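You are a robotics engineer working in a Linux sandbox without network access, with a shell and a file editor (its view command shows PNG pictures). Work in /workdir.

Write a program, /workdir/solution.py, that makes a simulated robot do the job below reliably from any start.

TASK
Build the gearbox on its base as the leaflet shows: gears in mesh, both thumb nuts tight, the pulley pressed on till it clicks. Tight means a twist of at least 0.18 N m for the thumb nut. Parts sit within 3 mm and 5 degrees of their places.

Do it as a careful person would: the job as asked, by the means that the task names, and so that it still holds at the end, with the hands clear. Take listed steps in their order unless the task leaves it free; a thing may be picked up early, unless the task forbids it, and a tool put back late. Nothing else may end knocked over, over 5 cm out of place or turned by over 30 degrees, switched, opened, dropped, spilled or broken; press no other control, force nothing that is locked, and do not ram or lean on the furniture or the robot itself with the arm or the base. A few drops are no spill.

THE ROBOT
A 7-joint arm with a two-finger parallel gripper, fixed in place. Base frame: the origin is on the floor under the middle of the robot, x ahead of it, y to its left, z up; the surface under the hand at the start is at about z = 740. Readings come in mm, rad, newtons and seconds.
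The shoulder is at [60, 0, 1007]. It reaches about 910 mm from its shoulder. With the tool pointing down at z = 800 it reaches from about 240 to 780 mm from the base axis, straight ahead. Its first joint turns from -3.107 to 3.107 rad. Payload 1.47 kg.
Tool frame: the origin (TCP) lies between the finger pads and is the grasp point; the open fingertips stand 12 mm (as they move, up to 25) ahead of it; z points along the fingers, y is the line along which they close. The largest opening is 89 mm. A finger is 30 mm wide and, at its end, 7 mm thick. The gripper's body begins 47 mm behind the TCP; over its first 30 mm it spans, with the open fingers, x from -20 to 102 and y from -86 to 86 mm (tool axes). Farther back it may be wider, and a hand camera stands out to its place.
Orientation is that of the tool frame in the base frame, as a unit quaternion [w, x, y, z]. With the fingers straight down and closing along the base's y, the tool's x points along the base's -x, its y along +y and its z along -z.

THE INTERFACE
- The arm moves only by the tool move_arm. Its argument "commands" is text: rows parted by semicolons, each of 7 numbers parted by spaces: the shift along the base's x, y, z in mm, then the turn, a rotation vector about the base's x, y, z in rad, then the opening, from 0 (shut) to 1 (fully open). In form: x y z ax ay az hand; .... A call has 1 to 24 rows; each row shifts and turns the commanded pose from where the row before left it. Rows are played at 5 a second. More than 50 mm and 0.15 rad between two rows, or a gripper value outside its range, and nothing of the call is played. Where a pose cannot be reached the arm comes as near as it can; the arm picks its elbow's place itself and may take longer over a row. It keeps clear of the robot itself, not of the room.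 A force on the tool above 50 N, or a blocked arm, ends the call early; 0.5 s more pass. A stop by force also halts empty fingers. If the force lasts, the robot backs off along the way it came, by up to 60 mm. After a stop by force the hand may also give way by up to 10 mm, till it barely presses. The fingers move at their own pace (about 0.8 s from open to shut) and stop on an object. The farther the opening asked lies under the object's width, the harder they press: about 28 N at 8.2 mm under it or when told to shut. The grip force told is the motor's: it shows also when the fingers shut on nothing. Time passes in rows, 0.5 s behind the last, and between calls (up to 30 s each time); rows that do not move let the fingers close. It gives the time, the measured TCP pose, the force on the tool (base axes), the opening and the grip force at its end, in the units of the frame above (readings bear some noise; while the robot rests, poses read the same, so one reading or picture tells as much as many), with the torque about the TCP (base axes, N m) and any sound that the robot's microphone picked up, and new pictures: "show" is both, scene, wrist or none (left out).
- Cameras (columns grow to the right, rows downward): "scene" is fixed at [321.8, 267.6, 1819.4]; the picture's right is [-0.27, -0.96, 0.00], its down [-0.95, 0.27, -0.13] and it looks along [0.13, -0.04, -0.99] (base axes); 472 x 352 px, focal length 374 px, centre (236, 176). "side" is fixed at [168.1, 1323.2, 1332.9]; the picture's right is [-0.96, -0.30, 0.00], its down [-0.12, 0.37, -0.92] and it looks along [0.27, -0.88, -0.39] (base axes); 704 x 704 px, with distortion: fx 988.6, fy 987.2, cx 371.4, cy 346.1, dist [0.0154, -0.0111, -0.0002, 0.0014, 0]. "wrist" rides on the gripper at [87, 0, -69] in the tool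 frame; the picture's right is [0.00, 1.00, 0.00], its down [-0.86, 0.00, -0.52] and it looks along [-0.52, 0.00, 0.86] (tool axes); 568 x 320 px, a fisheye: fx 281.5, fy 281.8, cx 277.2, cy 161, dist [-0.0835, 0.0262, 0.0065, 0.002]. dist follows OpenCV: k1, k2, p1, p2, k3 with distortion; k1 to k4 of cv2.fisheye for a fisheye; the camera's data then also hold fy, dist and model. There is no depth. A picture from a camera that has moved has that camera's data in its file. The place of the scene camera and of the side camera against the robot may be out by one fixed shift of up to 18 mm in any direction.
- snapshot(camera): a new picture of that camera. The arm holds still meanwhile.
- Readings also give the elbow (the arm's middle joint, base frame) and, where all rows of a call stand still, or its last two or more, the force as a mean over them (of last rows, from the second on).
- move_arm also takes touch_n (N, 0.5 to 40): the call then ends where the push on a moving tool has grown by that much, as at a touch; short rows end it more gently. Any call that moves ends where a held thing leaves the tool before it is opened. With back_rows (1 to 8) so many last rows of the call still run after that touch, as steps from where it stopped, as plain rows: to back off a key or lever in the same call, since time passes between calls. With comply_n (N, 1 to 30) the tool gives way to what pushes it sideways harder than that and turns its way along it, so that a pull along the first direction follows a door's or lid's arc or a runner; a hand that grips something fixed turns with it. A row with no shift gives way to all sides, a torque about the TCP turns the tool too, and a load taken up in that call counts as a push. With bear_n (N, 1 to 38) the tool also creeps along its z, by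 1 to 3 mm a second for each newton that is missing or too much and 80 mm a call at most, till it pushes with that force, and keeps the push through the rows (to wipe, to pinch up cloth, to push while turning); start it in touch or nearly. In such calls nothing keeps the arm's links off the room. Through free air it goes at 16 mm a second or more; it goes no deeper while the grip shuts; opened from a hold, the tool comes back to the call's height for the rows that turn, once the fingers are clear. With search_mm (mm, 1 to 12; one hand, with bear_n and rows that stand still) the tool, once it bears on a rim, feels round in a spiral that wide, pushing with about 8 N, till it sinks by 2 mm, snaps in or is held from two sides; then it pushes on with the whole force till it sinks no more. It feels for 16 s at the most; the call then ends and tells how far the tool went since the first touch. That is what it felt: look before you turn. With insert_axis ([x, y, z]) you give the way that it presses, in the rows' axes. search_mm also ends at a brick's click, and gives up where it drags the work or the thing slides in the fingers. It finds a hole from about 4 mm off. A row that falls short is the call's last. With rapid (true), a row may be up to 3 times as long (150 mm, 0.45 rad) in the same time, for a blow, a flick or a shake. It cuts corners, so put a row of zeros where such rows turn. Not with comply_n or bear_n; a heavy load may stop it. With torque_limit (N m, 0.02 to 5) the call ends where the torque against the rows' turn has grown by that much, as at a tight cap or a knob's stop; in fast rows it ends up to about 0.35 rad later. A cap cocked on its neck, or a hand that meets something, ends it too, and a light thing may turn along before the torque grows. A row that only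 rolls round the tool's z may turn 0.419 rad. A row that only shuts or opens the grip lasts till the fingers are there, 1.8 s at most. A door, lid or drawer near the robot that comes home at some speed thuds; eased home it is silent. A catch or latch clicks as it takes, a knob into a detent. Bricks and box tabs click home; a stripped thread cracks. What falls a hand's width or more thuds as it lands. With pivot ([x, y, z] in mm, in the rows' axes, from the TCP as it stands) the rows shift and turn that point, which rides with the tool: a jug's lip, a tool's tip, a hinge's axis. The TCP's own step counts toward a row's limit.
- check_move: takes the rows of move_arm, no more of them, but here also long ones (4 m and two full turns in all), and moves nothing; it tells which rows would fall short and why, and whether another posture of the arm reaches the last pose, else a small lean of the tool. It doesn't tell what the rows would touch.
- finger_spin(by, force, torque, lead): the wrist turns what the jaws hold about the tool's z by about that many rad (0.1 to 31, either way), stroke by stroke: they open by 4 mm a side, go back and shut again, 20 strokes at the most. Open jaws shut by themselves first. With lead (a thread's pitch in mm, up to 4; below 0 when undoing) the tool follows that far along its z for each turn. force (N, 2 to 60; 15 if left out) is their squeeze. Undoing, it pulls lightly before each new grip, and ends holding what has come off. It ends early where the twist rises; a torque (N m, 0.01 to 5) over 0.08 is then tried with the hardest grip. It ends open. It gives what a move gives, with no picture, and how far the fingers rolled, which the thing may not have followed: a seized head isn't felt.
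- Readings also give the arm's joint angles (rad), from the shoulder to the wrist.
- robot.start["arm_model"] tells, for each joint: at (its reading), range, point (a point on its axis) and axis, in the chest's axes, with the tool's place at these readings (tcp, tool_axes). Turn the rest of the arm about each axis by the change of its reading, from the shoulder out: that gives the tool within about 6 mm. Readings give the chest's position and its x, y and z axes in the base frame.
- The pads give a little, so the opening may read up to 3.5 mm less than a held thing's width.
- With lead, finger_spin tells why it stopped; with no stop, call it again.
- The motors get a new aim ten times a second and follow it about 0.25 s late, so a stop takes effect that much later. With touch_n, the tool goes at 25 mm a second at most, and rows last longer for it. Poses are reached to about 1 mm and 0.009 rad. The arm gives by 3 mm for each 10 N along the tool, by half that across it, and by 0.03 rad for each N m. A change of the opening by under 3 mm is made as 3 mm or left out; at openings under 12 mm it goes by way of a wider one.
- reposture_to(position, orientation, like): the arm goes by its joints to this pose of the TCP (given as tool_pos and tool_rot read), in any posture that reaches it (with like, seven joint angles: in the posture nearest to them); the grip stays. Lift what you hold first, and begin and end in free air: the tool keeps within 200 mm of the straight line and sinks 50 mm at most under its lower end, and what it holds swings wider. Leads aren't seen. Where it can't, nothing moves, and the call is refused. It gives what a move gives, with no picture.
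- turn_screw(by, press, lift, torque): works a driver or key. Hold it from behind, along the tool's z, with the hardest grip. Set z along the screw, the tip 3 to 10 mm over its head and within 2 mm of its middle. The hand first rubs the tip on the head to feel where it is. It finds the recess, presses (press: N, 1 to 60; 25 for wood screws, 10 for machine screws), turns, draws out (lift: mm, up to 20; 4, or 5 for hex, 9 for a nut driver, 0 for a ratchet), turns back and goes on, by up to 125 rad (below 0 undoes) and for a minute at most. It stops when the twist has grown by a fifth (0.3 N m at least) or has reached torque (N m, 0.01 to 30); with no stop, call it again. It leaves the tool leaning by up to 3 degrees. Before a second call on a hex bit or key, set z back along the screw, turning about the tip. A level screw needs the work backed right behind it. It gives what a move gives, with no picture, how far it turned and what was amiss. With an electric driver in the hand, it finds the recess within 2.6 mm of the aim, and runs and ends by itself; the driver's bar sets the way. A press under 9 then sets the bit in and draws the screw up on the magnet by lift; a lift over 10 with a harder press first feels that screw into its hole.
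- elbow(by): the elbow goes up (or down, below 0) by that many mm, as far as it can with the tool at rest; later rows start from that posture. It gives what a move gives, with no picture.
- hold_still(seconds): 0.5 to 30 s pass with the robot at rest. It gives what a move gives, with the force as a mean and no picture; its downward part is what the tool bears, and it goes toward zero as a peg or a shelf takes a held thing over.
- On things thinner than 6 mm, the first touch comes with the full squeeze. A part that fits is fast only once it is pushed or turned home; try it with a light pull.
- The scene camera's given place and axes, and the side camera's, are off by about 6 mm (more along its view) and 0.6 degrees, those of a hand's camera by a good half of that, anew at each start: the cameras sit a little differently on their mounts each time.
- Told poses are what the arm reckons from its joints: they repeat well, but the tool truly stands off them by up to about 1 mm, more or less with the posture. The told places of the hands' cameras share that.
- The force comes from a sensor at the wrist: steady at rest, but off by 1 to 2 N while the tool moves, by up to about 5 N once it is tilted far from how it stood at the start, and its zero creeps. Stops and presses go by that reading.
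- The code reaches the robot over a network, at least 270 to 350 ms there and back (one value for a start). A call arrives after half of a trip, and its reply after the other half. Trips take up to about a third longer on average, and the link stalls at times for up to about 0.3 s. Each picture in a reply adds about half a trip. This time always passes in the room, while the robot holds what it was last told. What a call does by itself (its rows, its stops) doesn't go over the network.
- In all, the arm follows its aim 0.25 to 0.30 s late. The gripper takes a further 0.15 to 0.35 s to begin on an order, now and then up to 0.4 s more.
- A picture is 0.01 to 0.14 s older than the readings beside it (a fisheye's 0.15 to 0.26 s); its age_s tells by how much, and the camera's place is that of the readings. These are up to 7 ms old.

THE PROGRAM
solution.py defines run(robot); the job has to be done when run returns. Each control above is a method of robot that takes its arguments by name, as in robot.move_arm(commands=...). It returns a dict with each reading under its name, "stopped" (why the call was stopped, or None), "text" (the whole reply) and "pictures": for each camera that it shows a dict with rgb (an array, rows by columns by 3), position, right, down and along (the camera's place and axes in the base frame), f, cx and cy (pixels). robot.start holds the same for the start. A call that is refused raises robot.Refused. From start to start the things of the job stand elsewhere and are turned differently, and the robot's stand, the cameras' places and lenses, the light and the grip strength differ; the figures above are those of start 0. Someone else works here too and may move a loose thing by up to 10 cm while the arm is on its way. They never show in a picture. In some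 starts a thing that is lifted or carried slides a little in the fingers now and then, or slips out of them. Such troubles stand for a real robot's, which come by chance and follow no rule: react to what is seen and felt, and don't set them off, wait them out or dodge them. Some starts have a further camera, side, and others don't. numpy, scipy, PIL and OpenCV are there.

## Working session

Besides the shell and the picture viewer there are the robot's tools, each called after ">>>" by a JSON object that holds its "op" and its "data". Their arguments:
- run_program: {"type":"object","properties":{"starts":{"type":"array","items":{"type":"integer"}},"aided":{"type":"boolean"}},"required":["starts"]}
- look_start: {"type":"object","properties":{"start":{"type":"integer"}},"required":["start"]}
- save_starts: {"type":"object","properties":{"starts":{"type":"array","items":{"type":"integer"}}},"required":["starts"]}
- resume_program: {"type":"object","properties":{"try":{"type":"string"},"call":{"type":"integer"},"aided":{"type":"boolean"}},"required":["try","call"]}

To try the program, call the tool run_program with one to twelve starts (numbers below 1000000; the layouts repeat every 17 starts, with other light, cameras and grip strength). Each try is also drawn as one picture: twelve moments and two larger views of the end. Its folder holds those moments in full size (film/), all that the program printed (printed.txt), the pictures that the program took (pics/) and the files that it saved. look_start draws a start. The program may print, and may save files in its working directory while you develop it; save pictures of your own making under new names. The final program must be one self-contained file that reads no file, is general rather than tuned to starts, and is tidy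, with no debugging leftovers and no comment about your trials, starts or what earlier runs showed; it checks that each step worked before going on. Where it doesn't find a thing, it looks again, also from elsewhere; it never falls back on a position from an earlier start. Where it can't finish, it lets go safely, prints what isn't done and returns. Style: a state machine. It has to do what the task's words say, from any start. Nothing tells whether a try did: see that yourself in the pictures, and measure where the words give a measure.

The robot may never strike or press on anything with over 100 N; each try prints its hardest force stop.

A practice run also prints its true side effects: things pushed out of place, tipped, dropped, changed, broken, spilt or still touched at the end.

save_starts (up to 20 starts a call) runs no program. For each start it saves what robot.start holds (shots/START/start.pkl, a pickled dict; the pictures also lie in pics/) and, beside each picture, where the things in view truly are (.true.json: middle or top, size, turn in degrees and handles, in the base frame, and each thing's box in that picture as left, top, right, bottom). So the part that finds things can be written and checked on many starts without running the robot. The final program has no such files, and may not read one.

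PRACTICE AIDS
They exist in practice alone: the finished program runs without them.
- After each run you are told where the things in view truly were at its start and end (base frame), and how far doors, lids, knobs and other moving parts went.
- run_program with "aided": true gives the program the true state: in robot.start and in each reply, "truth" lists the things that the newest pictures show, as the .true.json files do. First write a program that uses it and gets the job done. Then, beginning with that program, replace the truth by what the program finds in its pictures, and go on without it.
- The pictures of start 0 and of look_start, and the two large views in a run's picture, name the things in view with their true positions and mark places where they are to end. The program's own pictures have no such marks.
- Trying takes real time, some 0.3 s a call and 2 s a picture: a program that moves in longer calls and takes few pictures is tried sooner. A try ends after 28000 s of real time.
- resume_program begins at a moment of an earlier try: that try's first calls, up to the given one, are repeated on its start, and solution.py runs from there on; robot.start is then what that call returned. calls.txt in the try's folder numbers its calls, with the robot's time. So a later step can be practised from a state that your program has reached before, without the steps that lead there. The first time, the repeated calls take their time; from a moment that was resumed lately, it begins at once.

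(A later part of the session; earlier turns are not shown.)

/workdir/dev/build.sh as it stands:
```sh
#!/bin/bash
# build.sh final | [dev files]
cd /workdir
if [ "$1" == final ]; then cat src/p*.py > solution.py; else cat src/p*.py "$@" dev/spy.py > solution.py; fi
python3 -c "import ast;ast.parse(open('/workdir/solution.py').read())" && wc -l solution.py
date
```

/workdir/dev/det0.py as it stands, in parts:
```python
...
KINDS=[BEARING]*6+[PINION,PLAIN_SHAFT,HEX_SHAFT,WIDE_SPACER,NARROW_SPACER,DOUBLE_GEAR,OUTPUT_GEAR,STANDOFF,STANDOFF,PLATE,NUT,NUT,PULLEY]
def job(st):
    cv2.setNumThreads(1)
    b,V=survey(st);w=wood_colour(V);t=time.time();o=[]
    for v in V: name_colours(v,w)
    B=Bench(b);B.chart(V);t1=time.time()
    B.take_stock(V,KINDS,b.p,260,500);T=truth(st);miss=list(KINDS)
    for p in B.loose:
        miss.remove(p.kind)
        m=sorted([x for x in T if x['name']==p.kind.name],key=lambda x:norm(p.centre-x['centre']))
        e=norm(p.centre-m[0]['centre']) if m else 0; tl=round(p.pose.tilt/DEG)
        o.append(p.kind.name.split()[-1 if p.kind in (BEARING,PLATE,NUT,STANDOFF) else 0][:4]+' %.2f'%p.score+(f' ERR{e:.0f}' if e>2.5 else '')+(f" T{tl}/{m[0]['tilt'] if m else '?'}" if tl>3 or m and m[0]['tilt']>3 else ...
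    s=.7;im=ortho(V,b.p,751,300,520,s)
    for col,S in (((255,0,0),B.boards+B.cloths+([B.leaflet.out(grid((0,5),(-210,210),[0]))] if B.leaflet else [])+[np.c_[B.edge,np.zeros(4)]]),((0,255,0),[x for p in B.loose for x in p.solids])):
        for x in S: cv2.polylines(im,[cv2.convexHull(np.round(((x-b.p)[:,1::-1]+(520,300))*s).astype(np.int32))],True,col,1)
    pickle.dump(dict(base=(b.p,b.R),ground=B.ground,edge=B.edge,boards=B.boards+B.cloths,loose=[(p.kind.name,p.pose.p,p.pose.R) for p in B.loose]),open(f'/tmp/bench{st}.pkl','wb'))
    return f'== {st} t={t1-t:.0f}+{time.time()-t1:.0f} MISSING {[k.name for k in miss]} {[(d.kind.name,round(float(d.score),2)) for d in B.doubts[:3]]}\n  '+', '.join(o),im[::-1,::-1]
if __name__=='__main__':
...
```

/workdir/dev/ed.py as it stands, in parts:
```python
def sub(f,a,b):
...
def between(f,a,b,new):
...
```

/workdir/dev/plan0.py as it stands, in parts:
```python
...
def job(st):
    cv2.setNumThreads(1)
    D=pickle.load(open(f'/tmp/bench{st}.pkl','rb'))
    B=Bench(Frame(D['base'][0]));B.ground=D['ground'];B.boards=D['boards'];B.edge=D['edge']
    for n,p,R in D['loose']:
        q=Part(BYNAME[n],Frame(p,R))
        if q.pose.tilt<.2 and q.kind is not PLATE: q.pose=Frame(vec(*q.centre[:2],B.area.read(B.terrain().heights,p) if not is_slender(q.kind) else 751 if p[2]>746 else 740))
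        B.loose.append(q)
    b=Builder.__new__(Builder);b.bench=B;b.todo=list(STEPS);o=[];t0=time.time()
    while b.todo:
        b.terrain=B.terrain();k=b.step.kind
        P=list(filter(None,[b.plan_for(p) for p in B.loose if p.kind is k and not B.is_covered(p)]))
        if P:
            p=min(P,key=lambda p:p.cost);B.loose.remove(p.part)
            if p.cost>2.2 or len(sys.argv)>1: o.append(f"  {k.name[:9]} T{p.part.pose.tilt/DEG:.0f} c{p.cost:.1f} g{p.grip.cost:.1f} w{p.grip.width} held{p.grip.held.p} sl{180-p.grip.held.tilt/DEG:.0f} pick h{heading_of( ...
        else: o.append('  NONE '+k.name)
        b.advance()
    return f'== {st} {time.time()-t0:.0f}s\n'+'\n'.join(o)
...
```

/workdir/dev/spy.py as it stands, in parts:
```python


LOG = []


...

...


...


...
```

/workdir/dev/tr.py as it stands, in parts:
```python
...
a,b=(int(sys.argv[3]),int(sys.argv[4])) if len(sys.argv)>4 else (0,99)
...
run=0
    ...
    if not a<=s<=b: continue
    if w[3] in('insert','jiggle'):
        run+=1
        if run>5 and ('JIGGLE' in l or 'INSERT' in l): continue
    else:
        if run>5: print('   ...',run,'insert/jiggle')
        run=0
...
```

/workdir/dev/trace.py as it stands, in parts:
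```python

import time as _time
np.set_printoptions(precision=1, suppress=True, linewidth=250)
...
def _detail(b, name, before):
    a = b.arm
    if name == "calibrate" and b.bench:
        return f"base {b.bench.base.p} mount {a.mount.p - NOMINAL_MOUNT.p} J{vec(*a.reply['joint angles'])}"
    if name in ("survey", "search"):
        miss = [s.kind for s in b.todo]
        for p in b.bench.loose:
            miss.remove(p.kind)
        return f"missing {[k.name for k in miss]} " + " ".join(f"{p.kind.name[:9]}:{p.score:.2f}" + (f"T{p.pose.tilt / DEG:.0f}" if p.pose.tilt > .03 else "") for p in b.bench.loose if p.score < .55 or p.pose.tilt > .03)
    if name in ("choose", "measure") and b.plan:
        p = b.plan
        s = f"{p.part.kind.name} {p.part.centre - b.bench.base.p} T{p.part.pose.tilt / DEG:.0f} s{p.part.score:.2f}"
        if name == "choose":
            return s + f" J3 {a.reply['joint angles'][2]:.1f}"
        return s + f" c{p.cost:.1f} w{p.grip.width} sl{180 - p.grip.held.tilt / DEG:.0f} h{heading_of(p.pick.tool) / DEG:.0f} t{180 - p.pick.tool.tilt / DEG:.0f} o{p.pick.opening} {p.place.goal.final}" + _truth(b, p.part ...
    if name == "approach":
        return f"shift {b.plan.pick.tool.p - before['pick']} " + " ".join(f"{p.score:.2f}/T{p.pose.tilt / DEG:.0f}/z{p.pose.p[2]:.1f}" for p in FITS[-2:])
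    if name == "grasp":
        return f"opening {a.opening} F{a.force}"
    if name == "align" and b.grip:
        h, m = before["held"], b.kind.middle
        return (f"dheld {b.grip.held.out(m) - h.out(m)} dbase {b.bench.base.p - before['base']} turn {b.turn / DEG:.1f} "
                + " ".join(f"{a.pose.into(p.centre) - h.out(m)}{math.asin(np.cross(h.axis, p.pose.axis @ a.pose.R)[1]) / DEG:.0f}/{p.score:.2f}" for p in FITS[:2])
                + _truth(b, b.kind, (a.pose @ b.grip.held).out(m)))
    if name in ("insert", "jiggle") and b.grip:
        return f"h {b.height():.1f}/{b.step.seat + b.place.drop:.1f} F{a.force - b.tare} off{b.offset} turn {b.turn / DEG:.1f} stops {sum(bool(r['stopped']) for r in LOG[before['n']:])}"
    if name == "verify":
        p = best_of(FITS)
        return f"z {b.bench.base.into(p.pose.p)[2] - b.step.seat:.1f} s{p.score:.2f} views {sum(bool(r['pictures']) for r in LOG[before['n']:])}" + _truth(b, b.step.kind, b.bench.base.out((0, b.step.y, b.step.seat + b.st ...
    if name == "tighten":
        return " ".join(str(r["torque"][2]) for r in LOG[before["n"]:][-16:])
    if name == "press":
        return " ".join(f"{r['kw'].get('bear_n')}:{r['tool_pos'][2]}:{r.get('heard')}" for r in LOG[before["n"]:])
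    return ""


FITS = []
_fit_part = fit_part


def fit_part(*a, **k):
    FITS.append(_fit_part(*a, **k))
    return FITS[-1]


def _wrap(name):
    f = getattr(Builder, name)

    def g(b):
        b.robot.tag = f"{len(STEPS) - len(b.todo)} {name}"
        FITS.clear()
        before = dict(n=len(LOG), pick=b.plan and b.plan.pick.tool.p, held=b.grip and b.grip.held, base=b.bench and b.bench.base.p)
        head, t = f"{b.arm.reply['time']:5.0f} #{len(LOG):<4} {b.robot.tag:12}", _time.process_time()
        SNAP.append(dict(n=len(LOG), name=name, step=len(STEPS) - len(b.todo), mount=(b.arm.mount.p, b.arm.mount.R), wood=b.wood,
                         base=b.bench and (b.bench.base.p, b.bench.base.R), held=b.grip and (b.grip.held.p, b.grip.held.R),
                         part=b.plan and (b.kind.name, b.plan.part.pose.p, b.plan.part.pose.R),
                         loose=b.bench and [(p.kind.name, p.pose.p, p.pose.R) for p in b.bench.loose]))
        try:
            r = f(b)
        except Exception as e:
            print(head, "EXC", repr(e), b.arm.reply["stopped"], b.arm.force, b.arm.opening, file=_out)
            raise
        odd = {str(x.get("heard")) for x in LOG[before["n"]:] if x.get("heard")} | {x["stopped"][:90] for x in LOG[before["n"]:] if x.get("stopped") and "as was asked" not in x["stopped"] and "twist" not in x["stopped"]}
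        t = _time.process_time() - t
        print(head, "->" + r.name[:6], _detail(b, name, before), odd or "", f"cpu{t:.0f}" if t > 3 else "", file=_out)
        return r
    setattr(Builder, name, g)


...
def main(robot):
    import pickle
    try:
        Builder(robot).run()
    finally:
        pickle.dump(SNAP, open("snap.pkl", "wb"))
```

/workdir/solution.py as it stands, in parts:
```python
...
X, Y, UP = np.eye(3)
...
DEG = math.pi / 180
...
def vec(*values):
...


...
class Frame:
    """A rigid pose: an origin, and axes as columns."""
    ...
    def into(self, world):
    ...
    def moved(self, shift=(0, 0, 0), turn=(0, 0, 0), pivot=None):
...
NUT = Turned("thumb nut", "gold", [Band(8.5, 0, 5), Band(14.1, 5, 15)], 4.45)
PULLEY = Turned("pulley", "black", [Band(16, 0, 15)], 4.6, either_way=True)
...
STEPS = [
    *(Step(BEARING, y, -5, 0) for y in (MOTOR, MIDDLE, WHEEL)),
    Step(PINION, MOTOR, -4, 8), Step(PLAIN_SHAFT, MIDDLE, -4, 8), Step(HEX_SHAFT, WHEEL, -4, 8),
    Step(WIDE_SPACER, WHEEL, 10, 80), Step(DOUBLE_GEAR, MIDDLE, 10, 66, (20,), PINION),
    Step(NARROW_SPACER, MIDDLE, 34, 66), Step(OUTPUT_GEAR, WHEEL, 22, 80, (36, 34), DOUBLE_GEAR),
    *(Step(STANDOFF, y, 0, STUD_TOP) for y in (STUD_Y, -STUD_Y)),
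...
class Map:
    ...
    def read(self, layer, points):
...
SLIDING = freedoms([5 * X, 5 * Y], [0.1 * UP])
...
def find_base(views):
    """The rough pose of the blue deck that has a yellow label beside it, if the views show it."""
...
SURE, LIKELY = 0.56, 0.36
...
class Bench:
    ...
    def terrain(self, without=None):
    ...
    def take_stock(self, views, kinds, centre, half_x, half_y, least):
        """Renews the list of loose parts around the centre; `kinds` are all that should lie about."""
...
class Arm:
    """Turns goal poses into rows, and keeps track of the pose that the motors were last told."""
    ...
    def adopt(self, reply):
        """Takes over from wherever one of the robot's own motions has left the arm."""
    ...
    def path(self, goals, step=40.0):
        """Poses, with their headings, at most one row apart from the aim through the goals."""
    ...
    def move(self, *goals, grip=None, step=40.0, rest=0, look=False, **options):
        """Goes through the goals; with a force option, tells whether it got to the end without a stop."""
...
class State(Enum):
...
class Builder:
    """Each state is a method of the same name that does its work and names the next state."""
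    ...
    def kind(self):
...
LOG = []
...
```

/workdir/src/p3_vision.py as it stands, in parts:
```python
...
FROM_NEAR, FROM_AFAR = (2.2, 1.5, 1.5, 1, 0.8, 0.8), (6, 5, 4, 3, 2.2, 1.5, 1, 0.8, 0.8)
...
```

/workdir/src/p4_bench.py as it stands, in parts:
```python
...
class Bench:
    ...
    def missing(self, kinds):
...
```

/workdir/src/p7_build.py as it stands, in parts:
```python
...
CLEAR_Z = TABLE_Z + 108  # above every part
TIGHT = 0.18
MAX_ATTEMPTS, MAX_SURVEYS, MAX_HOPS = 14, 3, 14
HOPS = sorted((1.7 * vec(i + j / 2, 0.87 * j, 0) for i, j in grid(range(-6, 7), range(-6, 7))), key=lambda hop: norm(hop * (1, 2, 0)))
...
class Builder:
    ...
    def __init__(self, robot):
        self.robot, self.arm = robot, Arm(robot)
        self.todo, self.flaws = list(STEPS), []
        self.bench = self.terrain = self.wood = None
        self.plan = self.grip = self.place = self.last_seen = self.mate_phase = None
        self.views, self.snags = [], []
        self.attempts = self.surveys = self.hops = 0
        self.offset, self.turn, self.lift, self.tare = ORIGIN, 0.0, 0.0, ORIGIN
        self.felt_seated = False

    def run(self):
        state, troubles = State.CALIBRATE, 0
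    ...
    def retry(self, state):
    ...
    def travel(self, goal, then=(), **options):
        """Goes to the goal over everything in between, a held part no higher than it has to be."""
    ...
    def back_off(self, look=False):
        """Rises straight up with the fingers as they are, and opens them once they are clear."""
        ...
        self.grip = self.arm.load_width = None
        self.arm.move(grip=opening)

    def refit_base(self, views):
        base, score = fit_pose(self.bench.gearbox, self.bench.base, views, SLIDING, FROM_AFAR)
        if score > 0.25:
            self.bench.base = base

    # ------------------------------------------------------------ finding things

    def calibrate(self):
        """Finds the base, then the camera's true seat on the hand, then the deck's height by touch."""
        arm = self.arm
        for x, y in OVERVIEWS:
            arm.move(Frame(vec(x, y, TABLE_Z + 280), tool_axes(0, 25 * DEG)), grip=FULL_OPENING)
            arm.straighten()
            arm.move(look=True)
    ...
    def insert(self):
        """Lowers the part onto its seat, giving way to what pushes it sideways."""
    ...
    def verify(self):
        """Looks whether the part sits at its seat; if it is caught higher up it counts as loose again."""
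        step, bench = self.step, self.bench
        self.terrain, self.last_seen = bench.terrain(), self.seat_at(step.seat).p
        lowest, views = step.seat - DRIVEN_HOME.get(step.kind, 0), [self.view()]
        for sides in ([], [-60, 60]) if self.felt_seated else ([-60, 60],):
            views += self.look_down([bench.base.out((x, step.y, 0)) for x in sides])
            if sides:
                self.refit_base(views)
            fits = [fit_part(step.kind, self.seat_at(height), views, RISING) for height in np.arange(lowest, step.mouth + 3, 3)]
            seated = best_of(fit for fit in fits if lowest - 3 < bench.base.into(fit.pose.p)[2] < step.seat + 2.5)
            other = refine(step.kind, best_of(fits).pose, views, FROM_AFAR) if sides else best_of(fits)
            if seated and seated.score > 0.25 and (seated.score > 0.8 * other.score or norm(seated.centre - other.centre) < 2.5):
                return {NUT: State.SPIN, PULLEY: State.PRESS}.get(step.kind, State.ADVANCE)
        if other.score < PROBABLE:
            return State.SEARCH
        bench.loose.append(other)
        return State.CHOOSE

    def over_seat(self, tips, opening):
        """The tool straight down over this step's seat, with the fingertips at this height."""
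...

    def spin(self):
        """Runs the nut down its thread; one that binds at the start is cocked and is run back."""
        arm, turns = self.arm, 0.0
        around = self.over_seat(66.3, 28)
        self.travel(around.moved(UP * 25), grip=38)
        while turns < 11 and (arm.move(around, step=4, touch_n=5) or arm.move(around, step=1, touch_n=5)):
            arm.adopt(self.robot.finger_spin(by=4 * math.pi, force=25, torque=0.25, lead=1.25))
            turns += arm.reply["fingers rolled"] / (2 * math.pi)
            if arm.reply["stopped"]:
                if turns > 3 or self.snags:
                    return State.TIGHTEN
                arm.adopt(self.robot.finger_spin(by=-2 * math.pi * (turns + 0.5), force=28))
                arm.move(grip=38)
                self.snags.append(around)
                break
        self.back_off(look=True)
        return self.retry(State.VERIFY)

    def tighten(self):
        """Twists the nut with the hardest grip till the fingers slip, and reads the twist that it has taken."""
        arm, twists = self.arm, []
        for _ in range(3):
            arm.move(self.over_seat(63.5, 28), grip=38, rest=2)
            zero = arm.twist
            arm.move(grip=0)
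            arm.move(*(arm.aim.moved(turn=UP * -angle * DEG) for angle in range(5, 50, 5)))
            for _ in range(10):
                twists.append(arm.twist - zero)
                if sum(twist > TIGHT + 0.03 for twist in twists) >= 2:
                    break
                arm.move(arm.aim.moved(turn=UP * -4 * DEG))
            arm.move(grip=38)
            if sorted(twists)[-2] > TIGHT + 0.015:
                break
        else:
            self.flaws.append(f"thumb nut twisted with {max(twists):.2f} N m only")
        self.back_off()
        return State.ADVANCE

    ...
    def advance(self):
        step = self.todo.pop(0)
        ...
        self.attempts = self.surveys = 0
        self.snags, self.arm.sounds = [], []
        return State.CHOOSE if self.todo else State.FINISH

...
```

```bash
cd /workdir && cat src/p2_shapes.py
```

```text
# ---------------------------------------------------------------- the parts of the kit

HOLE_PITCH = 38.45
STUD_Y = 80.0
STUD_TOP = 63.3
BASE_HEIGHT = 22.0
BOARD_HEIGHT = 11.0
LEAFLET_SLOPE = 62 * DEG


@dataclass(frozen=True)
class Band:
    """A cylindrical section of a part. Teeth stand on it from `root` out to `radius`."""
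    radius: float
    low: float
    high: float
    painted: bool = True
    teeth: int = 0
    root: float = 0.0


class Turned:
    """A round part, as a stack of bands along z from its foot."""

    def __init__(self, name, colour, bands, bore=0.0, rings=(), either_way=False, clarity=1.0):
        self.name, self.colour, self.bands = name, colour, bands
        self.bore, self.either_way, self.clarity = bore, either_way, clarity
        self.height, self.radius = bands[-1].high, max(b.radius for b in bands)
        self.middle = vec(0, 0, self.height / 2)
        painted = [b for b in bands if b.painted]
        areas = [b.radius * (b.high - b.low) for b in painted]
        self.heart = UP * np.average([(b.low + b.high) / 2 for b in painted], weights=areas)
        self.paint_radius = max(6.0, np.average([b.radius for b in painted], weights=areas))
        rims = [(b.root or b.radius - 0.1, h) for b in bands for h in (b.low, b.high)]
        rims += [(bore, h) for h in (0, self.height) if bore] + list(rings)
        self.rims = joined([circle(r, h) for r, h in rims])
        self.solids = [cylinder(b.radius, b.low, b.high) for b in bands]
        self.paint = [cylinder((b.radius + (b.root or b.radius)) / 2, b.low, b.high) for b in painted]
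        self.unpainted = [solid for solid, b in zip(self.solids, bands) if not b.painted] + [circle(*ring)[0] for ring in rings]
        self.skin = np.vstack([circle(r, h, spacing=3)[0] for b in bands for r, h in
                               [(b.radius, h) for h in np.linspace(b.low, b.high, 2 + int((b.high - b.low) / 6))]
                               + [(r, b.high) for r in np.arange(b.radius - 6, 3, -6)]])

    def outline(self, eye):
        edges = [self.rims]
        distance = norm(eye[:2])
        for band in self.bands:
            if distance > band.radius + 1 and band.high - band.low > 3 and not band.teeth:
                for side in (-1, 1):
                    flank = band.radius * compass(bearing_of(eye) + side * math.acos(band.radius / distance))
                    edges.append(segment(flank + UP * band.low, flank + UP * band.high, 2 * norm(eye) / distance))
        points, tangents = joined(edges)
        shown = ~self.hides(points, eye)
        return points[shown], tangents[shown]

    def hides(self, points, eye):
        ray = eye - points
        nearest = -np.sum(points[:, :2] * ray[:, :2], 1) / (np.sum(ray[:, :2] ** 2, 1) + 1e-9)
        hidden = np.zeros(len(points), bool)
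        for band in self.bands:
            a, b = ((h - points[:, 2]) / (ray[:, 2] + 1e-9) for h in (band.low + 0.05, band.high - 0.05))
            enter, leave = np.maximum(np.minimum(a, b), 0), np.minimum(np.maximum(a, b), 1)
            closest = points[:, :2] + np.clip(nearest, enter, leave)[:, None] * ray[:, :2]
            hidden |= (enter < leave) & (norm(closest) < band.radius - 0.25)
        return hidden


class Plate:
    """The bearing plate, lengthwise along y."""
    name, colour, either_way = "bearing plate", "blue", True
    height, radius, bore, clarity = 6.0, 96.0, 0.0, 1.0
    middle = heart = vec(0, 0, 3)
    bands, unpainted = [Band(28, 0, 6)], []
    solids = paint = [np.vstack([cylinder(8, 0, 6, (x, y)) for x in (-20, 20) for y in (-85, 85)])]
    skin = grid(np.linspace(-28, 28, 11), np.linspace(-93, 93, 38), (0, 6))
    face = joined([circle(11.93, 0, (0, y * HOLE_PITCH)) for y in (-1, 0, 1)] + [circle(5.05, 0, (0, y * STUD_Y)) for y in (-1, 1)]
                  + rectangle(-28, 28, -92.8, 92.8, 0, corner=9))

    def outline(self, eye):
        return self.face[0] + UP * (5.8 if eye[2] > 3 else 0.2), self.face[1]

    def hides(self, points, eye):
        reach = (3 - points[:, 2:]) / (eye[2] - points[:, 2:])
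        crossing = points + (eye - points) * reach
        return (reach[:, 0] > 0) & (abs(crossing[:, 0]) < 30) & (abs(crossing[:, 1]) < 95)


def shaft(length, middle, painted=False):
    """The bands of an 8 mm shaft with chamfered ends around its middle bands."""
    return [Band(3, 0, 1.5, painted), Band(4, 1.5, middle[0].low, painted), *middle,
            Band(4, middle[-1].high, length - 1.5, painted), Band(3, length - 1.5, length, painted)]


BEARING = Turned("flange bearing", "red", [Band(11, 0, 5), Band(14, 5, 13)], 4.5, [(r, 13.2) for r in (6.3, 9.2, 11.05)])
PINION = Turned("pinion shaft", "gold", shaft(78, [Band(14, 13, 25.5, teeth=12, root=9.6), Band(6, 25.5, 51, False)]), clarity=0.65)
PLAIN_SHAFT = Turned("plain shaft", "steel", shaft(70, [Band(7, 12, 13.8)], True), clarity=0.85)
HEX_SHAFT = Turned("hex shaft", "black", shaft(84, [Band(8.5, 12, 13.8), Band(5.5, 13.8, 39.7)], True), clarity=0.8)
WIDE_SPACER = Turned("wide spacer", "green", [Band(9, 0, 12)], 7.0, either_way=True)
NARROW_SPACER = Turned("narrow spacer", "gold", [Band(7, 0, 12)], 4.3, either_way=True)
DOUBLE_GEAR = Turned("double gear", "white", [Band(28, 0, 10, teeth=26, root=23.1), Band(14, 10, 24, teeth=12, root=9.1)], 4.2)
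OUTPUT_GEAR = Turned("output gear", "orange", [Band(28, 0, 10, teeth=26, root=23.1), Band(11, 10, 24)], 5.8)
STANDOFF = Turned("long standoff", "steel", [Band(7, 0, 48)], 4.3, either_way=True)
NUT = Turned("thumb nut", "gold", [Band(8.5, 0, 5), Band(14.1, 5, 15)], 4.45)
PULLEY = Turned("pulley", "black", [Band(16, 0, 15)], 4.6, either_way=True)
PLATE = Plate()


@dataclass(frozen=True)
class Step:
    """One step of the leaflet. Heights are those of the part's foot over the deck."""
    kind: object
    y: float
    seat: float
    mouth: float  # where it enters its hole or meets its shaft
    ledges: tuple = ()  # where flats or teeth have to line up
    mate: object = None  # the gear that it meshes with


MOTOR, MIDDLE, WHEEL = HOLE_PITCH, 0.0, -HOLE_PITCH
STEPS = [
    *(Step(BEARING, y, -5, 0) for y in (MOTOR, MIDDLE, WHEEL)),
    Step(PINION, MOTOR, -4, 8), Step(PLAIN_SHAFT, MIDDLE, -4, 8), Step(HEX_SHAFT, WHEEL, -4, 8),
    Step(WIDE_SPACER, WHEEL, 10, 80), Step(DOUBLE_GEAR, MIDDLE, 10, 66, (20,), PINION),
    Step(NARROW_SPACER, MIDDLE, 34, 66), Step(OUTPUT_GEAR, WHEEL, 22, 80, (36, 34), DOUBLE_GEAR),
    *(Step(STANDOFF, y, 0, STUD_TOP) for y in (STUD_Y, -STUD_Y)),
    Step(PLATE, MIDDLE, 48, STUD_TOP),
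    Step(BEARING, MOTOR, 49, 74), Step(BEARING, MIDDLE, 49, 66), Step(BEARING, WHEEL, 49, 80),
    *(Step(NUT, y, 61, STUD_TOP) for y in (STUD_Y, -STUD_Y)),
    Step(PULLEY, WHEEL, 64.2, 80),
]
DRIVEN_HOME = {NUT: 7.0, PULLEY: 1.5}


@dataclass(eq=False)
class Part:
    kind: object
    pose: Frame
    score: float = 1.0

    @property
    def centre(self):
        return self.pose.out(self.kind.middle)

    @property
    def skin(self):
        return self.pose.out(self.kind.skin)

    @property
    def solids(self):
        return [self.pose.out(solid) for solid in self.kind.solids]

    def contains(self, point):
        x, y, z = self.pose.into(point)
        if self.kind is PLATE:
            return abs(x) < 28 and abs(y) < 93 and 0 < z < 6
        return any(math.hypot(x, y) < b.radius + 2 and b.low - 2 < z < b.high + 2 for b in self.kind.bands)


class Gearbox:
    """The base with the parts built on it so far; x runs away from the label, y towards MOTOR."""
    middle = ORIGIN
    deck = joined([circle(11.93, 0, (0, y * HOLE_PITCH)) for y in (-1, 0, 1)] + rectangle(-28, 28, -92.8, 92.8, 0, corner=9))
    label = joined(rectangle(-43, -30.66, -100.1, 100.1, -11.7, spacing=1.5))
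    bare = ([grid((-45, 45), (-105, 105), (-BASE_HEIGHT, -11.5)), grid((-28, 28), (-93, 93), (-12, 0))]
            + [cylinder(4, 0, STUD_TOP, (0, y)) for y in (-STUD_Y, STUD_Y)])
    coloured = [(bare[1], "blue"), (grid((-45, -28), (-105, 105), (-22, -12)), "gold"), (grid((28, 45), (-105, 105), (-22, -12)), "steel"),
                *((solid, "steel") for solid in bare[2:] + [grid((-45, 45), (y - 6, y + 6), (-22, -12)) for y in (-99, 99)])]

    def __init__(self):
        self.parts = []

    @property
    def solids(self):
        return self.bare + [solid for part in self.parts for solid in part.solids]

    def outline(self, eye):
        points, tangents = self.label
        crossing = points + (eye - points) * (-points[:, 2:] / (eye[2] - points[:, 2:]))
        shown = (abs(crossing[:, 0]) > 29.5) | (abs(crossing[:, 1]) > 95)
        edges = [self.deck, (points[shown], tangents[shown])]
        for part in self.parts:
            points, tangents = joined(edges)
            shown = ~part.kind.hides(points - part.pose.p, eye - part.pose.p)
            edges = [(points[shown], tangents[shown])]
            if part.kind in (BEARING, PLATE):
                points, tangents = part.kind.outline(eye - part.pose.p)
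                edges.append((points[::3] + part.pose.p, tangents[::3]))
        return joined(edges)


class Board:
    """One of the two boards that the parts are laid out on: one has a rack, the other rails and pegs."""
    middle = ORIGIN
    face = joined(rectangle(-120, 120, -100, 100, 0, spacing=6))
    slab = grid((-120, 120), (-100, 100), (-BOARD_HEIGHT, 0))
    rack = [grid((77, 107), (-92.5, 92.5), (0, 12.5))]
    rack_holes, standoff_pegs = grid([92], (-60, 0, 60), [1]), grid([92], (72, 24), [0])
    rails = [grid((-15, 55), (y - 5, y + 5), (0, 10)) for y in (-58, 58)]
    pegs = [(Turned("peg", "bench", [Band(radius, 0, height)]), Frame(vec(92, y, 0)))
            for y, radius, height in ((72, 3.7, 15), (24, 3.7, 15), (-24, 3.4, 9), (-72, 5.5, 9))]

    def outline(self, eye):
        return self.face


BOARD = Board()
```

```bash
cd /workdir && cat dev/ed.py && python3 - <<'E'
import re
s=open('dev/trace.py').read()
s=s.replace('''        miss = [s.kind for s in b.todo]
        for p in b.bench.loose:
            miss.remove(p.kind)
''','''        miss = b.bench.missing(b.kinds_due)
''')
s=s.replace('("insert", "jiggle")','("insert", "hop", "mesh")')
s=s.replace('''    if name == "tighten":
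        return " ".join(str(r["torque"][2]) for r in LOG[before["n"]:][-16:])''','''    if name == "spin":
        return " ".join(f"{r['fingers rolled']}:{r['tool_pos'][2]}:{(r['stopped'] or '')[:40]}" for r in LOG[before["n"]:] if r["call"] == "finger_spin")
    if name == "recover":
        return f"last {b.last_seen - b.bench.base.p if b.last_seen is not None else None}"
    if name == "tighten":
        return " ".join(str(r["torque"][2]) for r in LOG[before["n"]:][-30:])''')
s=s.replace('''        FITS.clear()
''','''        FITS.clear()
        if (len(LOG) > 1000 or _os.path.exists("/workdir/STOP") or _os.path.exists("STOP")) and name != "finish":
            print("ABORT", file=_out)
            return State.FINISH
''')
s=s.replace('import time as _time','import time as _time, os as _os, traceback as _tb')
s=s.replace('''        print(head, "->" + r.name[:6], _detail(b, name, before), odd''','''        try:
            d = _detail(b, name, before)
        except Exception as e:
            d = repr(e)
        print(head, "->" + r.name[:6], d, odd''')
s=s.replace('''        Builder(robot).run()
    finally:''','''        b = Builder(robot)
        b.run()
        print("END", len(LOG), "calls", b.flaws, len(b.todo), "left", file=_out)
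    except Exception:
        _tb.print_exc(file=_out)
        raise
    finally:''')
open('dev/trace.py','w').write(s)
s=open('dev/det0.py').read()
s=s.replace("B.take_stock(V,KINDS,b.p,260,500)","B.take_stock(V,KINDS,b.p,260,500,LIKELY)").replace(" {[(d.kind.name,round(float(d.score),2)) for d in B.doubts[:3]]}","")
open('dev/det0.py','w').write(s)
s=open('dev/plan0.py').read()
s=s.replace("b.todo=list(STEPS);","b.todo=list(STEPS);b.snags=[];b.arm=Arm.__new__(Arm);")
open('dev/plan0.py','w').write(s)
s=open('dev/tr.py').read()
s=s.replace("('insert','jiggle')","('insert','hop','mesh')").replace("'JIGGLE' in l","'HOP' in l or 'MESH' in l").replace("insert/jiggle","insert/hop/mesh")
open('dev/tr.py','w').write(s)
E
export OMP_NUM_THREADS=1 OPENBLAS_NUM_THREADS=1
dev/build.sh dev/trace.py && python3 -m pyflakes solution.py 2>&1 | head; cd dev && time python3 det0.py
```

```text
def sub(f,a,b):
    f=__import__('glob').glob('/workdir/src/p%d*'%f)[0] if isinstance(f,int) else f
    s=open(f).read(); assert s.count(a)==1,(f,s.count(a),a); open(f,'w').write(s.replace(a,b))
def between(f,a,b,new):
    f=__import__('glob').glob('/workdir/src/p%d*'%f)[0]
    s=open(f).read(); assert s.count(a)==1,(f,s.count(a),a); i=s.index(a); j=s.index(b,i+1) if b else len(s); open(f,'w').write(s[:i]+new+s[j:])
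1943 solution.py
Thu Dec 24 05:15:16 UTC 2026
python3.13: No module named pyflakes
== 17 t=3+16 MISSING []
  plat 0.91, outp 0.68, bear 0.86, bear 0.85, bear 0.84, bear 0.84, bear 0.80, bear 0.78, wide 0.69, narr 0.86, pini 0.82, nut 0.76, nut 0.66, doub 0.67 T20/21, pull 0.84, hex 0.75, stan 0.75, plai 0.74, stan 0.81 ERR4 T86/90
== 18 t=4+22 MISSING []
  plat 0.86, outp 0.69, bear 0.71, bear 0.70, bear 0.70, bear 0.69, bear 0.66, bear 0.62, wide 0.66, narr 0.76, pini 0.70, nut 0.65, nut 0.55 T52/?, doub 0.67, pull 0.81, hex 0.69, stan 0.66, plai 0.62, stan 0.46
== 19 t=4+15 MISSING []
  plat 0.91, outp 0.67, bear 0.78, bear 0.78, bear 0.76, bear 0.76, bear 0.66, bear 0.62, wide 0.69, narr 0.79, nut 0.76, nut 0.64, pini 0.61, doub 0.72, hex 0.76, pull 0.83 T35/?, stan 0.77, plai 0.73, stan 0.67
== 3 t=3+17 MISSING []
  plat 0.85, outp 0.71, bear 0.70, bear 0.66, bear 0.64, bear 0.62, bear 0.58, bear 0.51 T37/36, wide 0.57, pini 0.85, narr 0.76, nut 0.61, nut 0.41 T60/?, doub 0.65, pull 0.64, hex 0.63, plai 0.64, stan 0.63, stan 0.61
== 5 t=4+17 MISSING []
  plat 0.91, outp 0.72, bear 0.80, bear 0.77, bear 0.77, bear 0.74, bear 0.73, bear 0.71, wide 0.67, narr 0.82, pini 0.81, nut 0.61 T50/?, nut 0.54 T53/?, doub 0.73, pull 0.78, hex 0.72, stan 0.85, plai 0.68, stan 0.61 ERR5 T88/90
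== 7 t=4+12 MISSING []
  plat 0.90, outp 0.62, bear 0.78, bear 0.75, bear 0.74, bear 0.74, bear 0.71, bear 0.66 ERR14, wide 0.65, narr 0.84, pini 0.80, nut 0.66, nut 0.63, doub 0.64, pull 0.72, hex 0.64, stan 0.70, stan 0.59, plai 0.56
== 8 t=3+34 MISSING []
  plat 0.84, outp 0.51, bear 0.72, bear 0.69, bear 0.62, bear 0.60 T59/54, bear 0.55, bear 0.52, wide 0.61, narr 0.72, nut 0.71, pini 0.55, nut 0.55 T48/?, doub 0.68, hex 0.65, pull 0.60 T31/?, stan 0.76, stan 0.66, plai 0.57
== 9 t=3+16 MISSING []
  plat 0.86, outp 0.56, bear 0.77, bear 0.72, bear 0.71, bear 0.69, bear 0.66, bear 0.61 T17/16, wide 0.65, narr 0.73, nut 0.69, pini 0.63, nut 0.62, doub 0.67, pull 0.82, hex 0.68, plai 0.72, stan 0.66, stan 0.66
== 10 t=3+19 MISSING []
  plat 0.83, outp 0.68, bear 0.75, bear 0.64, bear 0.62, bear 0.61, bear 0.62 T61/59, bear 0.58 T38/38, wide 0.68 T89/90, narr 0.75, pini 0.74, nut 0.71, nut 0.60 T20/?, doub 0.65, pull 0.73, hex 0.65, stan 0.81, stan 0.63, plai 0.60
== 11 t=4+21 MISSING []
  plat 0.91, outp 0.63 T12/13, bear 0.78, bear 0.73, bear 0.68, bear 0.68, bear 0.65, bear 0.55, wide 0.74, narr 0.81, nut 0.69, nut 0.71 T46/?, pini 0.58 ERR3 T89/85, doub 0.75, pull 0.81, hex 0.71, stan 0.73, plai 0.71, stan 0.62
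== 12 t=4+18 MISSING []
  plat 0.85, outp 0.47, bear 0.81, bear 0.72, bear 0.70, bear 0.66, bear 0.65, bear 0.63 T60/59, wide 0.65, narr 0.78, nut 0.71, pini 0.70, nut 0.67, doub 0.66, pull 0.76, hex 0.67, plai 0.70, stan 0.66, stan 0.59
== 33 t=4+18 MISSING []
  plat 0.89, outp 0.61, bear 0.88, bear 0.82, bear 0.79, bear 0.75, bear 0.74, bear 0.75, wide 0.75 T89/90, narr 0.78, nut 0.71, pini 0.71, nut 0.59, doub 0.64, pull 0.81, hex 0.73, plai 0.72, stan 0.68, stan 0.66
real	2m24.190s
user	4m27.058s
sys	0m1.587s
```

```bash
cd /workdir && python3 - <<'E'
import sys; sys.path.insert(0,'dev')
from ed import *
between(7,'    def spin(self):','    def tighten','''    def spin(self):
        """Runs the nut down its thread; one that has bound too early is cocked and is run back first."""
        arm, around = self.arm, self.over_seat(66.3, 28)
        self.travel(around.moved(UP * 25), grip=38)
        run_back, self.spun = self.spun, 0.0
        while self.spun < 22 * math.pi and (arm.move(around, step=4, touch_n=5) or arm.move(around, step=1, touch_n=5)):
            if run_back and not self.spun:
                arm.adopt(self.robot.finger_spin(by=-min(run_back + math.pi, 31), force=28))
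                arm.move(grip=38)
            arm.adopt(self.robot.finger_spin(by=4 * math.pi, force=25, torque=0.25, lead=THREAD_PITCH))
            self.spun += max(arm.reply["fingers rolled"], 1.0)
            if arm.reply["stopped"]:
                break
        self.back_off(look=True)
        return self.retry(State.VERIFY)

''')
sub(7,'''                return {NUT: State.SPIN, PULLEY: State.PRESS}.get(step.kind, State.ADVANCE)''','''                if step.kind is NUT:
                    return State.TIGHTEN if self.spun and bench.base.into(seated.pose.p)[2] < lowest + 2.5 else State.SPIN
                return State.PRESS if step.kind is PULLEY else State.ADVANCE''')
sub(7,'''TIGHT = 0.18
''','''TIGHT, THREAD_PITCH = 0.18, 1.25
''')
sub(7,'''        self.felt_seated = False

''','''        self.felt_seated, self.spun = False, 0.0

''')
sub(7,'''        self.snags, self.arm.sounds = [], []''','''        self.snags, self.spun, self.arm.sounds = [], 0.0, []''')
between(7,'    def refit_base','    # ------------------------------------------------------------ finding things','''    def refit_base(self, views):
        """Follows the base, which is not fixed to the bench."""
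        bench = self.bench
        base, score = fit_pose(bench.gearbox, bench.base, views, SLIDING, FROM_AFAR)
        if score < 0.25 and (rough := find_base(views)):
            base, score = fit_pose(bench.gearbox, Frame(vec(*rough.p[:2], base.p[2]), rough.R), views, SLIDING, FROM_AFAR)
        if score > 0.25:
            bench.base = base

''')
s=open('dev/trace.py').read()
s=s.replace('''FITS = []
''','''FITS = []
BASEFITS = []
_fit_pose = fit_pose


def fit_pose(shape, *a, **k):
    r = _fit_pose(shape, *a, **k)
    if isinstance(shape, Gearbox):
        BASEFITS.append(r[1])
    return r


def _probe(b):
    arm = b.arm
    for step in STEPS[-3:-1]:
        b.todo = [step]
        b.robot.tag = "probe"
        b.terrain = b.bench.terrain()
        b.travel(b.over_seat(90, 28), grip=38)
        arm.move(b.over_seat(63.5, 28), rest=2)
        zero = arm.twist
        arm.move(grip=0)
        T = []
        for i in range(9):
            arm.move(arm.aim.moved(turn=UP * 6 * DEG))
            T.append(round(arm.twist - zero, 3))
        print("PROBE", T, file=_out)
        arm.move(grip=38)
        b.back_off()


''',1)
s=s.replace("dbase {b.bench.base.p - before['base']}","dbase {b.bench.base.p - before['base']}/{BASEFITS[-1]:.2f}")
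s=s.replace('''"left", file=_out)
''','''"left", file=_out)
        if not b.todo and _os.path.exists("/workdir/PROBE"):
            _probe(b)
''')
open('dev/trace.py','w').write(s)
E
grep -n "def tighten" -A 24 src/p7_build.py | head -8
cat > dev/names.py <<'E'
import symtable,builtins,sys,ast
src=open('/workdir/solution.py').read()
top=symtable.symtable(src,'s','exec')
g={s.get_name() for s in top.get_symbols() if s.is_assigned() or s.is_imported() or s.is_namespace()}
used=set()
def walk(t):
    for s in t.get_symbols():
        if s.is_referenced() and (s.is_global() or t is top):
            used.add(s.get_name())
            if s.get_name() not in g and not hasattr(builtins,s.get_name()): print('UNDEFINED',s.get_name(),t.get_name())
        if t.get_type()=='function' and s.is_local() and not s.is_referenced() and s.get_name() not in('_','self') and not s.get_name().startswith('.') and not any(s.get_name() in [x.get_name() for x in c.get_symbols()] for c in t.get_children()): print('unused local',s.get_name(),t.get_name())
    for c in t.get_children(): walk(c)
walk(top)
print('unused globals',sorted(g-used))
T=ast.parse(src)
loads={n.attr for n in ast.walk(T) if isinstance(n,ast.Attribute) and isinstance(n.ctx,ast.Load)}
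stores={n.attr for n in ast.walk(T) if isinstance(n,ast.Attribute) and isinstance(n.ctx,ast.Store)}
meths={f.name for c in ast.walk(T) if isinstance(c,ast.ClassDef) for f in c.body if isinstance(f,ast.FunctionDef)}
print('unread attrs',stores-loads,'uncalled',meths-loads)
E
dev/build.sh final && python3 dev/names.py
```

```text
421:    def tighten(self):
422-        """Twists the nut with the hardest grip till the fingers slip, and reads the twist that it has taken."""
423-        arm, twists = self.arm, []
424-        for _ in range(3):
425-            arm.move(self.over_seat(63.5, 28), grip=38, rest=2)
426-            zero = arm.twist
427-            arm.move(grip=0)
428-            arm.move(*(arm.aim.moved(turn=UP * -angle * DEG) for angle in range(5, 50, 5)))
1809 solution.py
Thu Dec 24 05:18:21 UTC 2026
unused local normal edges
unused local rows edges
unused local columns edges
unused local clear edges
unused local height rectangle
unused local corner rectangle
unused local spacing rectangle
unused local radius cylinder
unused local centre cylinder
unused local eye outline
unused local numbers __init__
unused local turns fit_any_way
unused local fits_of find_parts
unused local colour find_parts
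unused local without terrain
unused local patch chart
unused local cost resting_goals
unused local heading viewpoint
unused local cloud way_over
unused local drop goals
unused globals ['run']
unread attrs set() uncalled {'measure', 'survey', 'tighten', 'calibrate', 'set_down', 'mesh', 'press', 'align', 'advance', 'verify', 'approach', '__matmul__', 'choose', 'insert', 'finish', 'grasp', 'hop', 'release', 'carry', 'search', 'recover', 'spin', '__init__'}
```

```bash
cd /workdir && python3 - <<'E'
import sys; sys.path.insert(0,'dev')
from ed import *
sub(7,'''        arm, twists = self.arm, []
''','''        arm, twists = self.arm, []
        self.travel(self.over_seat(90, 28), grip=38)
''')
E
touch PROBE; rm -f STOP; dev/build.sh dev/trace.py; cp -r src bak/src_b
```

```text
1980 solution.py
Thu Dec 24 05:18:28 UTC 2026
```

>>> {"op": "run_program", "data": {"starts": [3,4,5,0], "aided": true}}

```text
start 3: the program ran to its end; ended at 1521 s after 429 calls; force stops 0; side effects: none; picture: runs/017_start3/film.png
truly, at the start (base frame, mm): flange bearing middle [509.0, 469.0, 757.0], turned -67.0 degrees; flange bearing middle [530.0, 355.0, 757.0], turned -139.0 degrees; flange bearing middle [506.0, 419.0, 757.0], turned 10.0 degrees; flange bearing middle [589.0, 352.0, 757.0], turned 2.0 degrees; flange bearing middle [615.0, 278.0, 757.0], turned -59.0 degrees; flange bearing middle [562.0, 481.0, 751.0], turned 83.0 degrees; pinion shaft middle [563.0, 294.0, 790.0], turned -177.0 degrees; plain shaft middle [692.0, 370.0, 787.0], turned -90.0 degrees; hex shaft middle [692.0, 310.0, 794.0], turned -90.0 degrees; double gear middle [533.0, -43.0, 763.0], turned -50.0 degrees; wide spacer middle [603.0, -256.0, 746.0], turned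 -31.0 degrees; output gear middle [523.0, -208.0, 763.0], turned 85.0 degrees; narrow spacer middle [563.0, -115.0, 757.0], turned 110.0 degrees; long standoff middle [673.0, -31.0, 775.0], turned -58.0 degrees; long standoff middle [692.0, -106.0, 775.0], turned -90.0 degrees; bearing plate middle [620.0, -130.0, 764.0], turned -90.0 degrees
truly, at the end (base frame, mm): flange bearing middle [635.0, 154.0, 817.0], turned -68.0 degrees; flange bearing middle [634.0, 76.0, 764.0], turned -138.0 degrees; flange bearing middle [634.0, 115.0, 817.0], turned 10.0 degrees; flange bearing middle [634.0, 115.0, 764.0], turned 31.0 degrees; flange bearing middle [635.0, 154.0, 764.0], turned -86.0 degrees; flange bearing middle [634.0, 77.0, 817.0], turned 86.0 degrees; pinion shaft middle [635.0, 154.0, 797.0], turned -177.0 degrees; plain shaft middle [634.0, 115.0, 793.0], turned -33.0 degrees; hex shaft middle [634.0, 77.0, 800.0], turned -64.0 degrees; double gear middle [634.0, 115.0, 784.0], turned -68.0 degrees; wide spacer middle [634.0, 77.0, 778.0], turned -14.0 degrees; output gear middle [634.0, 77.0, 796.0], turned 54.0 degrees; narrow spacer middle [634.0, 115.0, 802.0], turned 162.0 degrees; long standoff middle [634.0, 35.0, 786.0], turned 130.0 degrees; long standoff middle [635.0, 195.0, 786.0], turned -90.0 degrees; bearing plate middle [635.0, 115.0, 813.0], turned -91.0 degrees
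The gearbox is built.

start 4: the program ran to its end; ended at 951 s after 262 calls; force stops 0; side effects: none; picture: runs/017_start4/film.png
truly, at the start (base frame, mm): flange bearing middle [482.0, 550.0, 746.0], turned 29.0 degrees; flange bearing middle [539.0, 537.0, 746.0], turned -43.0 degrees; flange bearing middle [652.0, 550.0, 746.0], turned -106.0 degrees; flange bearing middle [518.0, 420.0, 757.0], turned -90.0 degrees; flange bearing middle [456.0, 434.0, 757.0], turned -33.0 degrees; flange bearing middle [581.0, 354.0, 757.0], turned -134.0 degrees; pinion shaft middle [642.0, 480.0, 791.0], turned -90.0 degrees; plain shaft middle [642.0, 420.0, 787.0], turned -90.0 degrees; hex shaft middle [642.0, 360.0, 794.0], turned -90.0 degrees; double gear middle [480.0, -32.0, 763.0], turned -90.0 degrees; wide spacer middle [629.0, -204.0, 746.0], turned -40.0 degrees; output gear middle [466.0, -210.0, 752.0], turned 26.0 degrees; narrow spacer middle [642.0, -104.0, 757.0], turned -90.0 degrees; long standoff middle [642.0, -8.0, 775.0], turned -90.0 degrees; long standoff middle [456.0, 51.0, 747.0], turned 1.0 degrees; bearing plate middle [570.0, -80.0, 764.0], turned -90.0 degrees
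truly, at the end (base frame, mm): flange bearing middle [482.0, 550.0, 746.0], turned 29.0 degrees; flange bearing middle [539.0, 537.0, 746.0], turned -43.0 degrees; flange bearing middle [652.0, 550.0, 746.0], turned -106.0 degrees; flange bearing middle [585.0, 209.0, 764.0], turned -89.0 degrees; flange bearing middle [585.0, 132.0, 764.0], turned -33.0 degrees; flange bearing middle [585.0, 170.0, 764.0], turned -95.0 degrees; pinion shaft middle [585.0, 209.0, 797.0], turned -69.0 degrees; plain shaft middle [585.0, 170.0, 793.0], turned -59.0 degrees; hex shaft middle [585.0, 132.0, 800.0], turned -117.0 degrees; double gear middle [585.0, 171.0, 784.0], turned -73.0 degrees; wide spacer middle [585.0, 132.0, 778.0], turned -56.0 degrees; output gear middle [585.0, 132.0, 796.0], turned 1.0 degrees; narrow spacer middle [585.0, 171.0, 802.0], turned -90.0 degrees; long standoff middle [584.0, 250.0, 786.0], turned -90.0 degrees; long standoff middle [456.0, 51.0, 747.0], turned 1.0 degrees; bearing plate middle [570.0, -80.0, 764.0], turned -90.0 degrees
Not done: long standoff not fitted, bearing plate not fitted, flange bearing not fitted, flange bearing not fitted, flange bearing not fitted, thumb nut not fitted, thumb nut not fitted, pulley not fitted

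start 5: the program ran to its end; ended at 904 s after 256 calls; force stops 0; side effects: none; picture: runs/017_start5/film.png
truly, at the start (base frame, mm): flange bearing middle [599.0, 399.0, 757.0], turned -15.0 degrees; flange bearing middle [534.0, 415.0, 757.0], turned -79.0 degrees; flange bearing middle [465.0, 351.0, 757.0], turned -85.0 degrees; flange bearing middle [523.0, 356.0, 757.0], turned -85.0 degrees; flange bearing middle [470.0, 291.0, 757.0], turned -85.0 degrees; flange bearing middle [528.0, 296.0, 757.0], turned -85.0 degrees; pinion shaft middle [482.0, 403.0, 790.0], turned 130.0 degrees; plain shaft middle [647.0, 366.0, 787.0], turned -85.0 degrees; hex shaft middle [652.0, 306.0, 794.0], turned -85.0 degrees; double gear middle [471.0, -31.0, 763.0], turned 61.0 degrees; wide spacer middle [569.0, -284.0, 746.0], turned -61.0 degrees; output gear middle [490.0, -226.0, 763.0], turned -141.0 degrees; narrow spacer middle [619.0, -148.0, 757.0], turned 169.0 degrees; long standoff middle [504.0, -147.0, 775.0], turned 25.0 degrees; long standoff middle [639.0, -5.0, 747.0], turned -6.0 degrees; bearing plate middle [570.0, -130.0, 764.0], turned -90.0 degrees
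truly, at the end (base frame, mm): flange bearing middle [585.0, 159.0, 764.0], turned 64.0 degrees; flange bearing middle [585.0, 82.0, 764.0], turned -49.0 degrees; flange bearing middle [465.0, 351.0, 757.0], turned -85.0 degrees; flange bearing middle [612.0, 372.0, 757.0], turned -85.0 degrees; flange bearing middle [470.0, 291.0, 757.0], turned -85.0 degrees; flange bearing middle [585.0, 120.0, 764.0], turned -85.0 degrees; pinion shaft middle [585.0, 159.0, 797.0], turned 130.0 degrees; plain shaft middle [585.0, 120.0, 793.0], turned -82.0 degrees; hex shaft middle [585.0, 82.0, 800.0], turned -102.0 degrees; double gear middle [585.0, 120.0, 784.0], turned 55.0 degrees; wide spacer middle [585.0, 82.0, 778.0], turned -71.0 degrees; output gear middle [585.0, 82.0, 796.0], turned -100.0 degrees; narrow spacer middle [585.0, 120.0, 802.0], turned -95.0 degrees; long standoff middle [585.0, 200.0, 786.0], turned 25.0 degrees; long standoff middle [638.0, -5.0, 747.0], turned -6.0 degrees; bearing plate middle [570.0, -130.0, 764.0], turned -90.0 degrees
Not done: long standoff not fitted, bearing plate not fitted, flange bearing not fitted, flange bearing not fitted, flange bearing not fitted, thumb nut not fitted, thumb nut not fitted, pulley not fitted

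start 0: the program ran to its end; ended at 785 s after 232 calls; force stops 0; side effects: none; picture: runs/017_start0/film.png
truly, at the start (base frame, mm): flange bearing middle [472.0, 514.0, 757.0], turned -117.0 degrees; flange bearing middle [589.0, 372.0, 757.0], turned 156.0 degrees; flange bearing middle [590.0, 325.0, 757.0], turned 95.0 degrees; flange bearing middle [518.0, 420.0, 757.0], turned -90.0 degrees; flange bearing middle [460.0, 360.0, 757.0], turned -90.0 degrees; flange bearing middle [523.0, 548.0, 746.0], turned 2.0 degrees; pinion shaft middle [630.0, 550.0, 779.0], turned 170.0 degrees; plain shaft middle [642.0, 420.0, 787.0], turned -90.0 degrees; hex shaft middle [642.0, 360.0, 794.0], turned -90.0 degrees; double gear middle [459.0, 29.0, 761.0], turned -127.0 degrees; wide spacer middle [463.0, -211.0, 746.0], turned -157.0 degrees; output gear middle [708.0, -188.0, 752.0], turned 51.0 degrees; narrow spacer middle [477.0, -113.0, 757.0], turned 69.0 degrees; long standoff middle [521.0, 48.0, 747.0], turned -180.0 degrees; long standoff middle [642.0, -56.0, 775.0], turned -90.0 degrees; bearing plate middle [570.0, -80.0, 764.0], turned -90.0 degrees
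truly, at the end (base frame, mm): flange bearing middle [585.0, 209.0, 764.0], turned -117.0 degrees; flange bearing middle [589.0, 372.0, 757.0], turned 156.0 degrees; flange bearing middle [590.0, 325.0, 757.0], turned 95.0 degrees; flange bearing middle [585.0, 170.0, 764.0], turned -92.0 degrees; flange bearing middle [585.0, 132.0, 764.0], turned -90.0 degrees; flange bearing middle [523.0, 548.0, 746.0], turned 2.0 degrees; pinion shaft middle [585.0, 209.0, 797.0], turned -142.0 degrees; plain shaft middle [585.0, 170.0, 793.0], turned -58.0 degrees; hex shaft middle [585.0, 131.0, 800.0], turned -96.0 degrees; double gear middle [585.0, 170.0, 784.0], turned -123.0 degrees; wide spacer middle [585.0, 131.0, 778.0], turned -153.0 degrees; output gear middle [585.0, 131.0, 796.0], turned 21.0 degrees; narrow spacer middle [585.0, 170.0, 802.0], turned 68.0 degrees; long standoff middle [521.0, 48.0, 747.0], turned -180.0 degrees; long standoff middle [585.0, 250.0, 786.0], turned -90.0 degrees; bearing plate middle [570.0, -80.0, 764.0], turned -90.0 degrees
Not done: long standoff not fitted, bearing plate not fitted, flange bearing not fitted, flange bearing not fitted, flange bearing not fitted, thumb nut not fitted, thumb nut not fitted, pulley not fitted
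```

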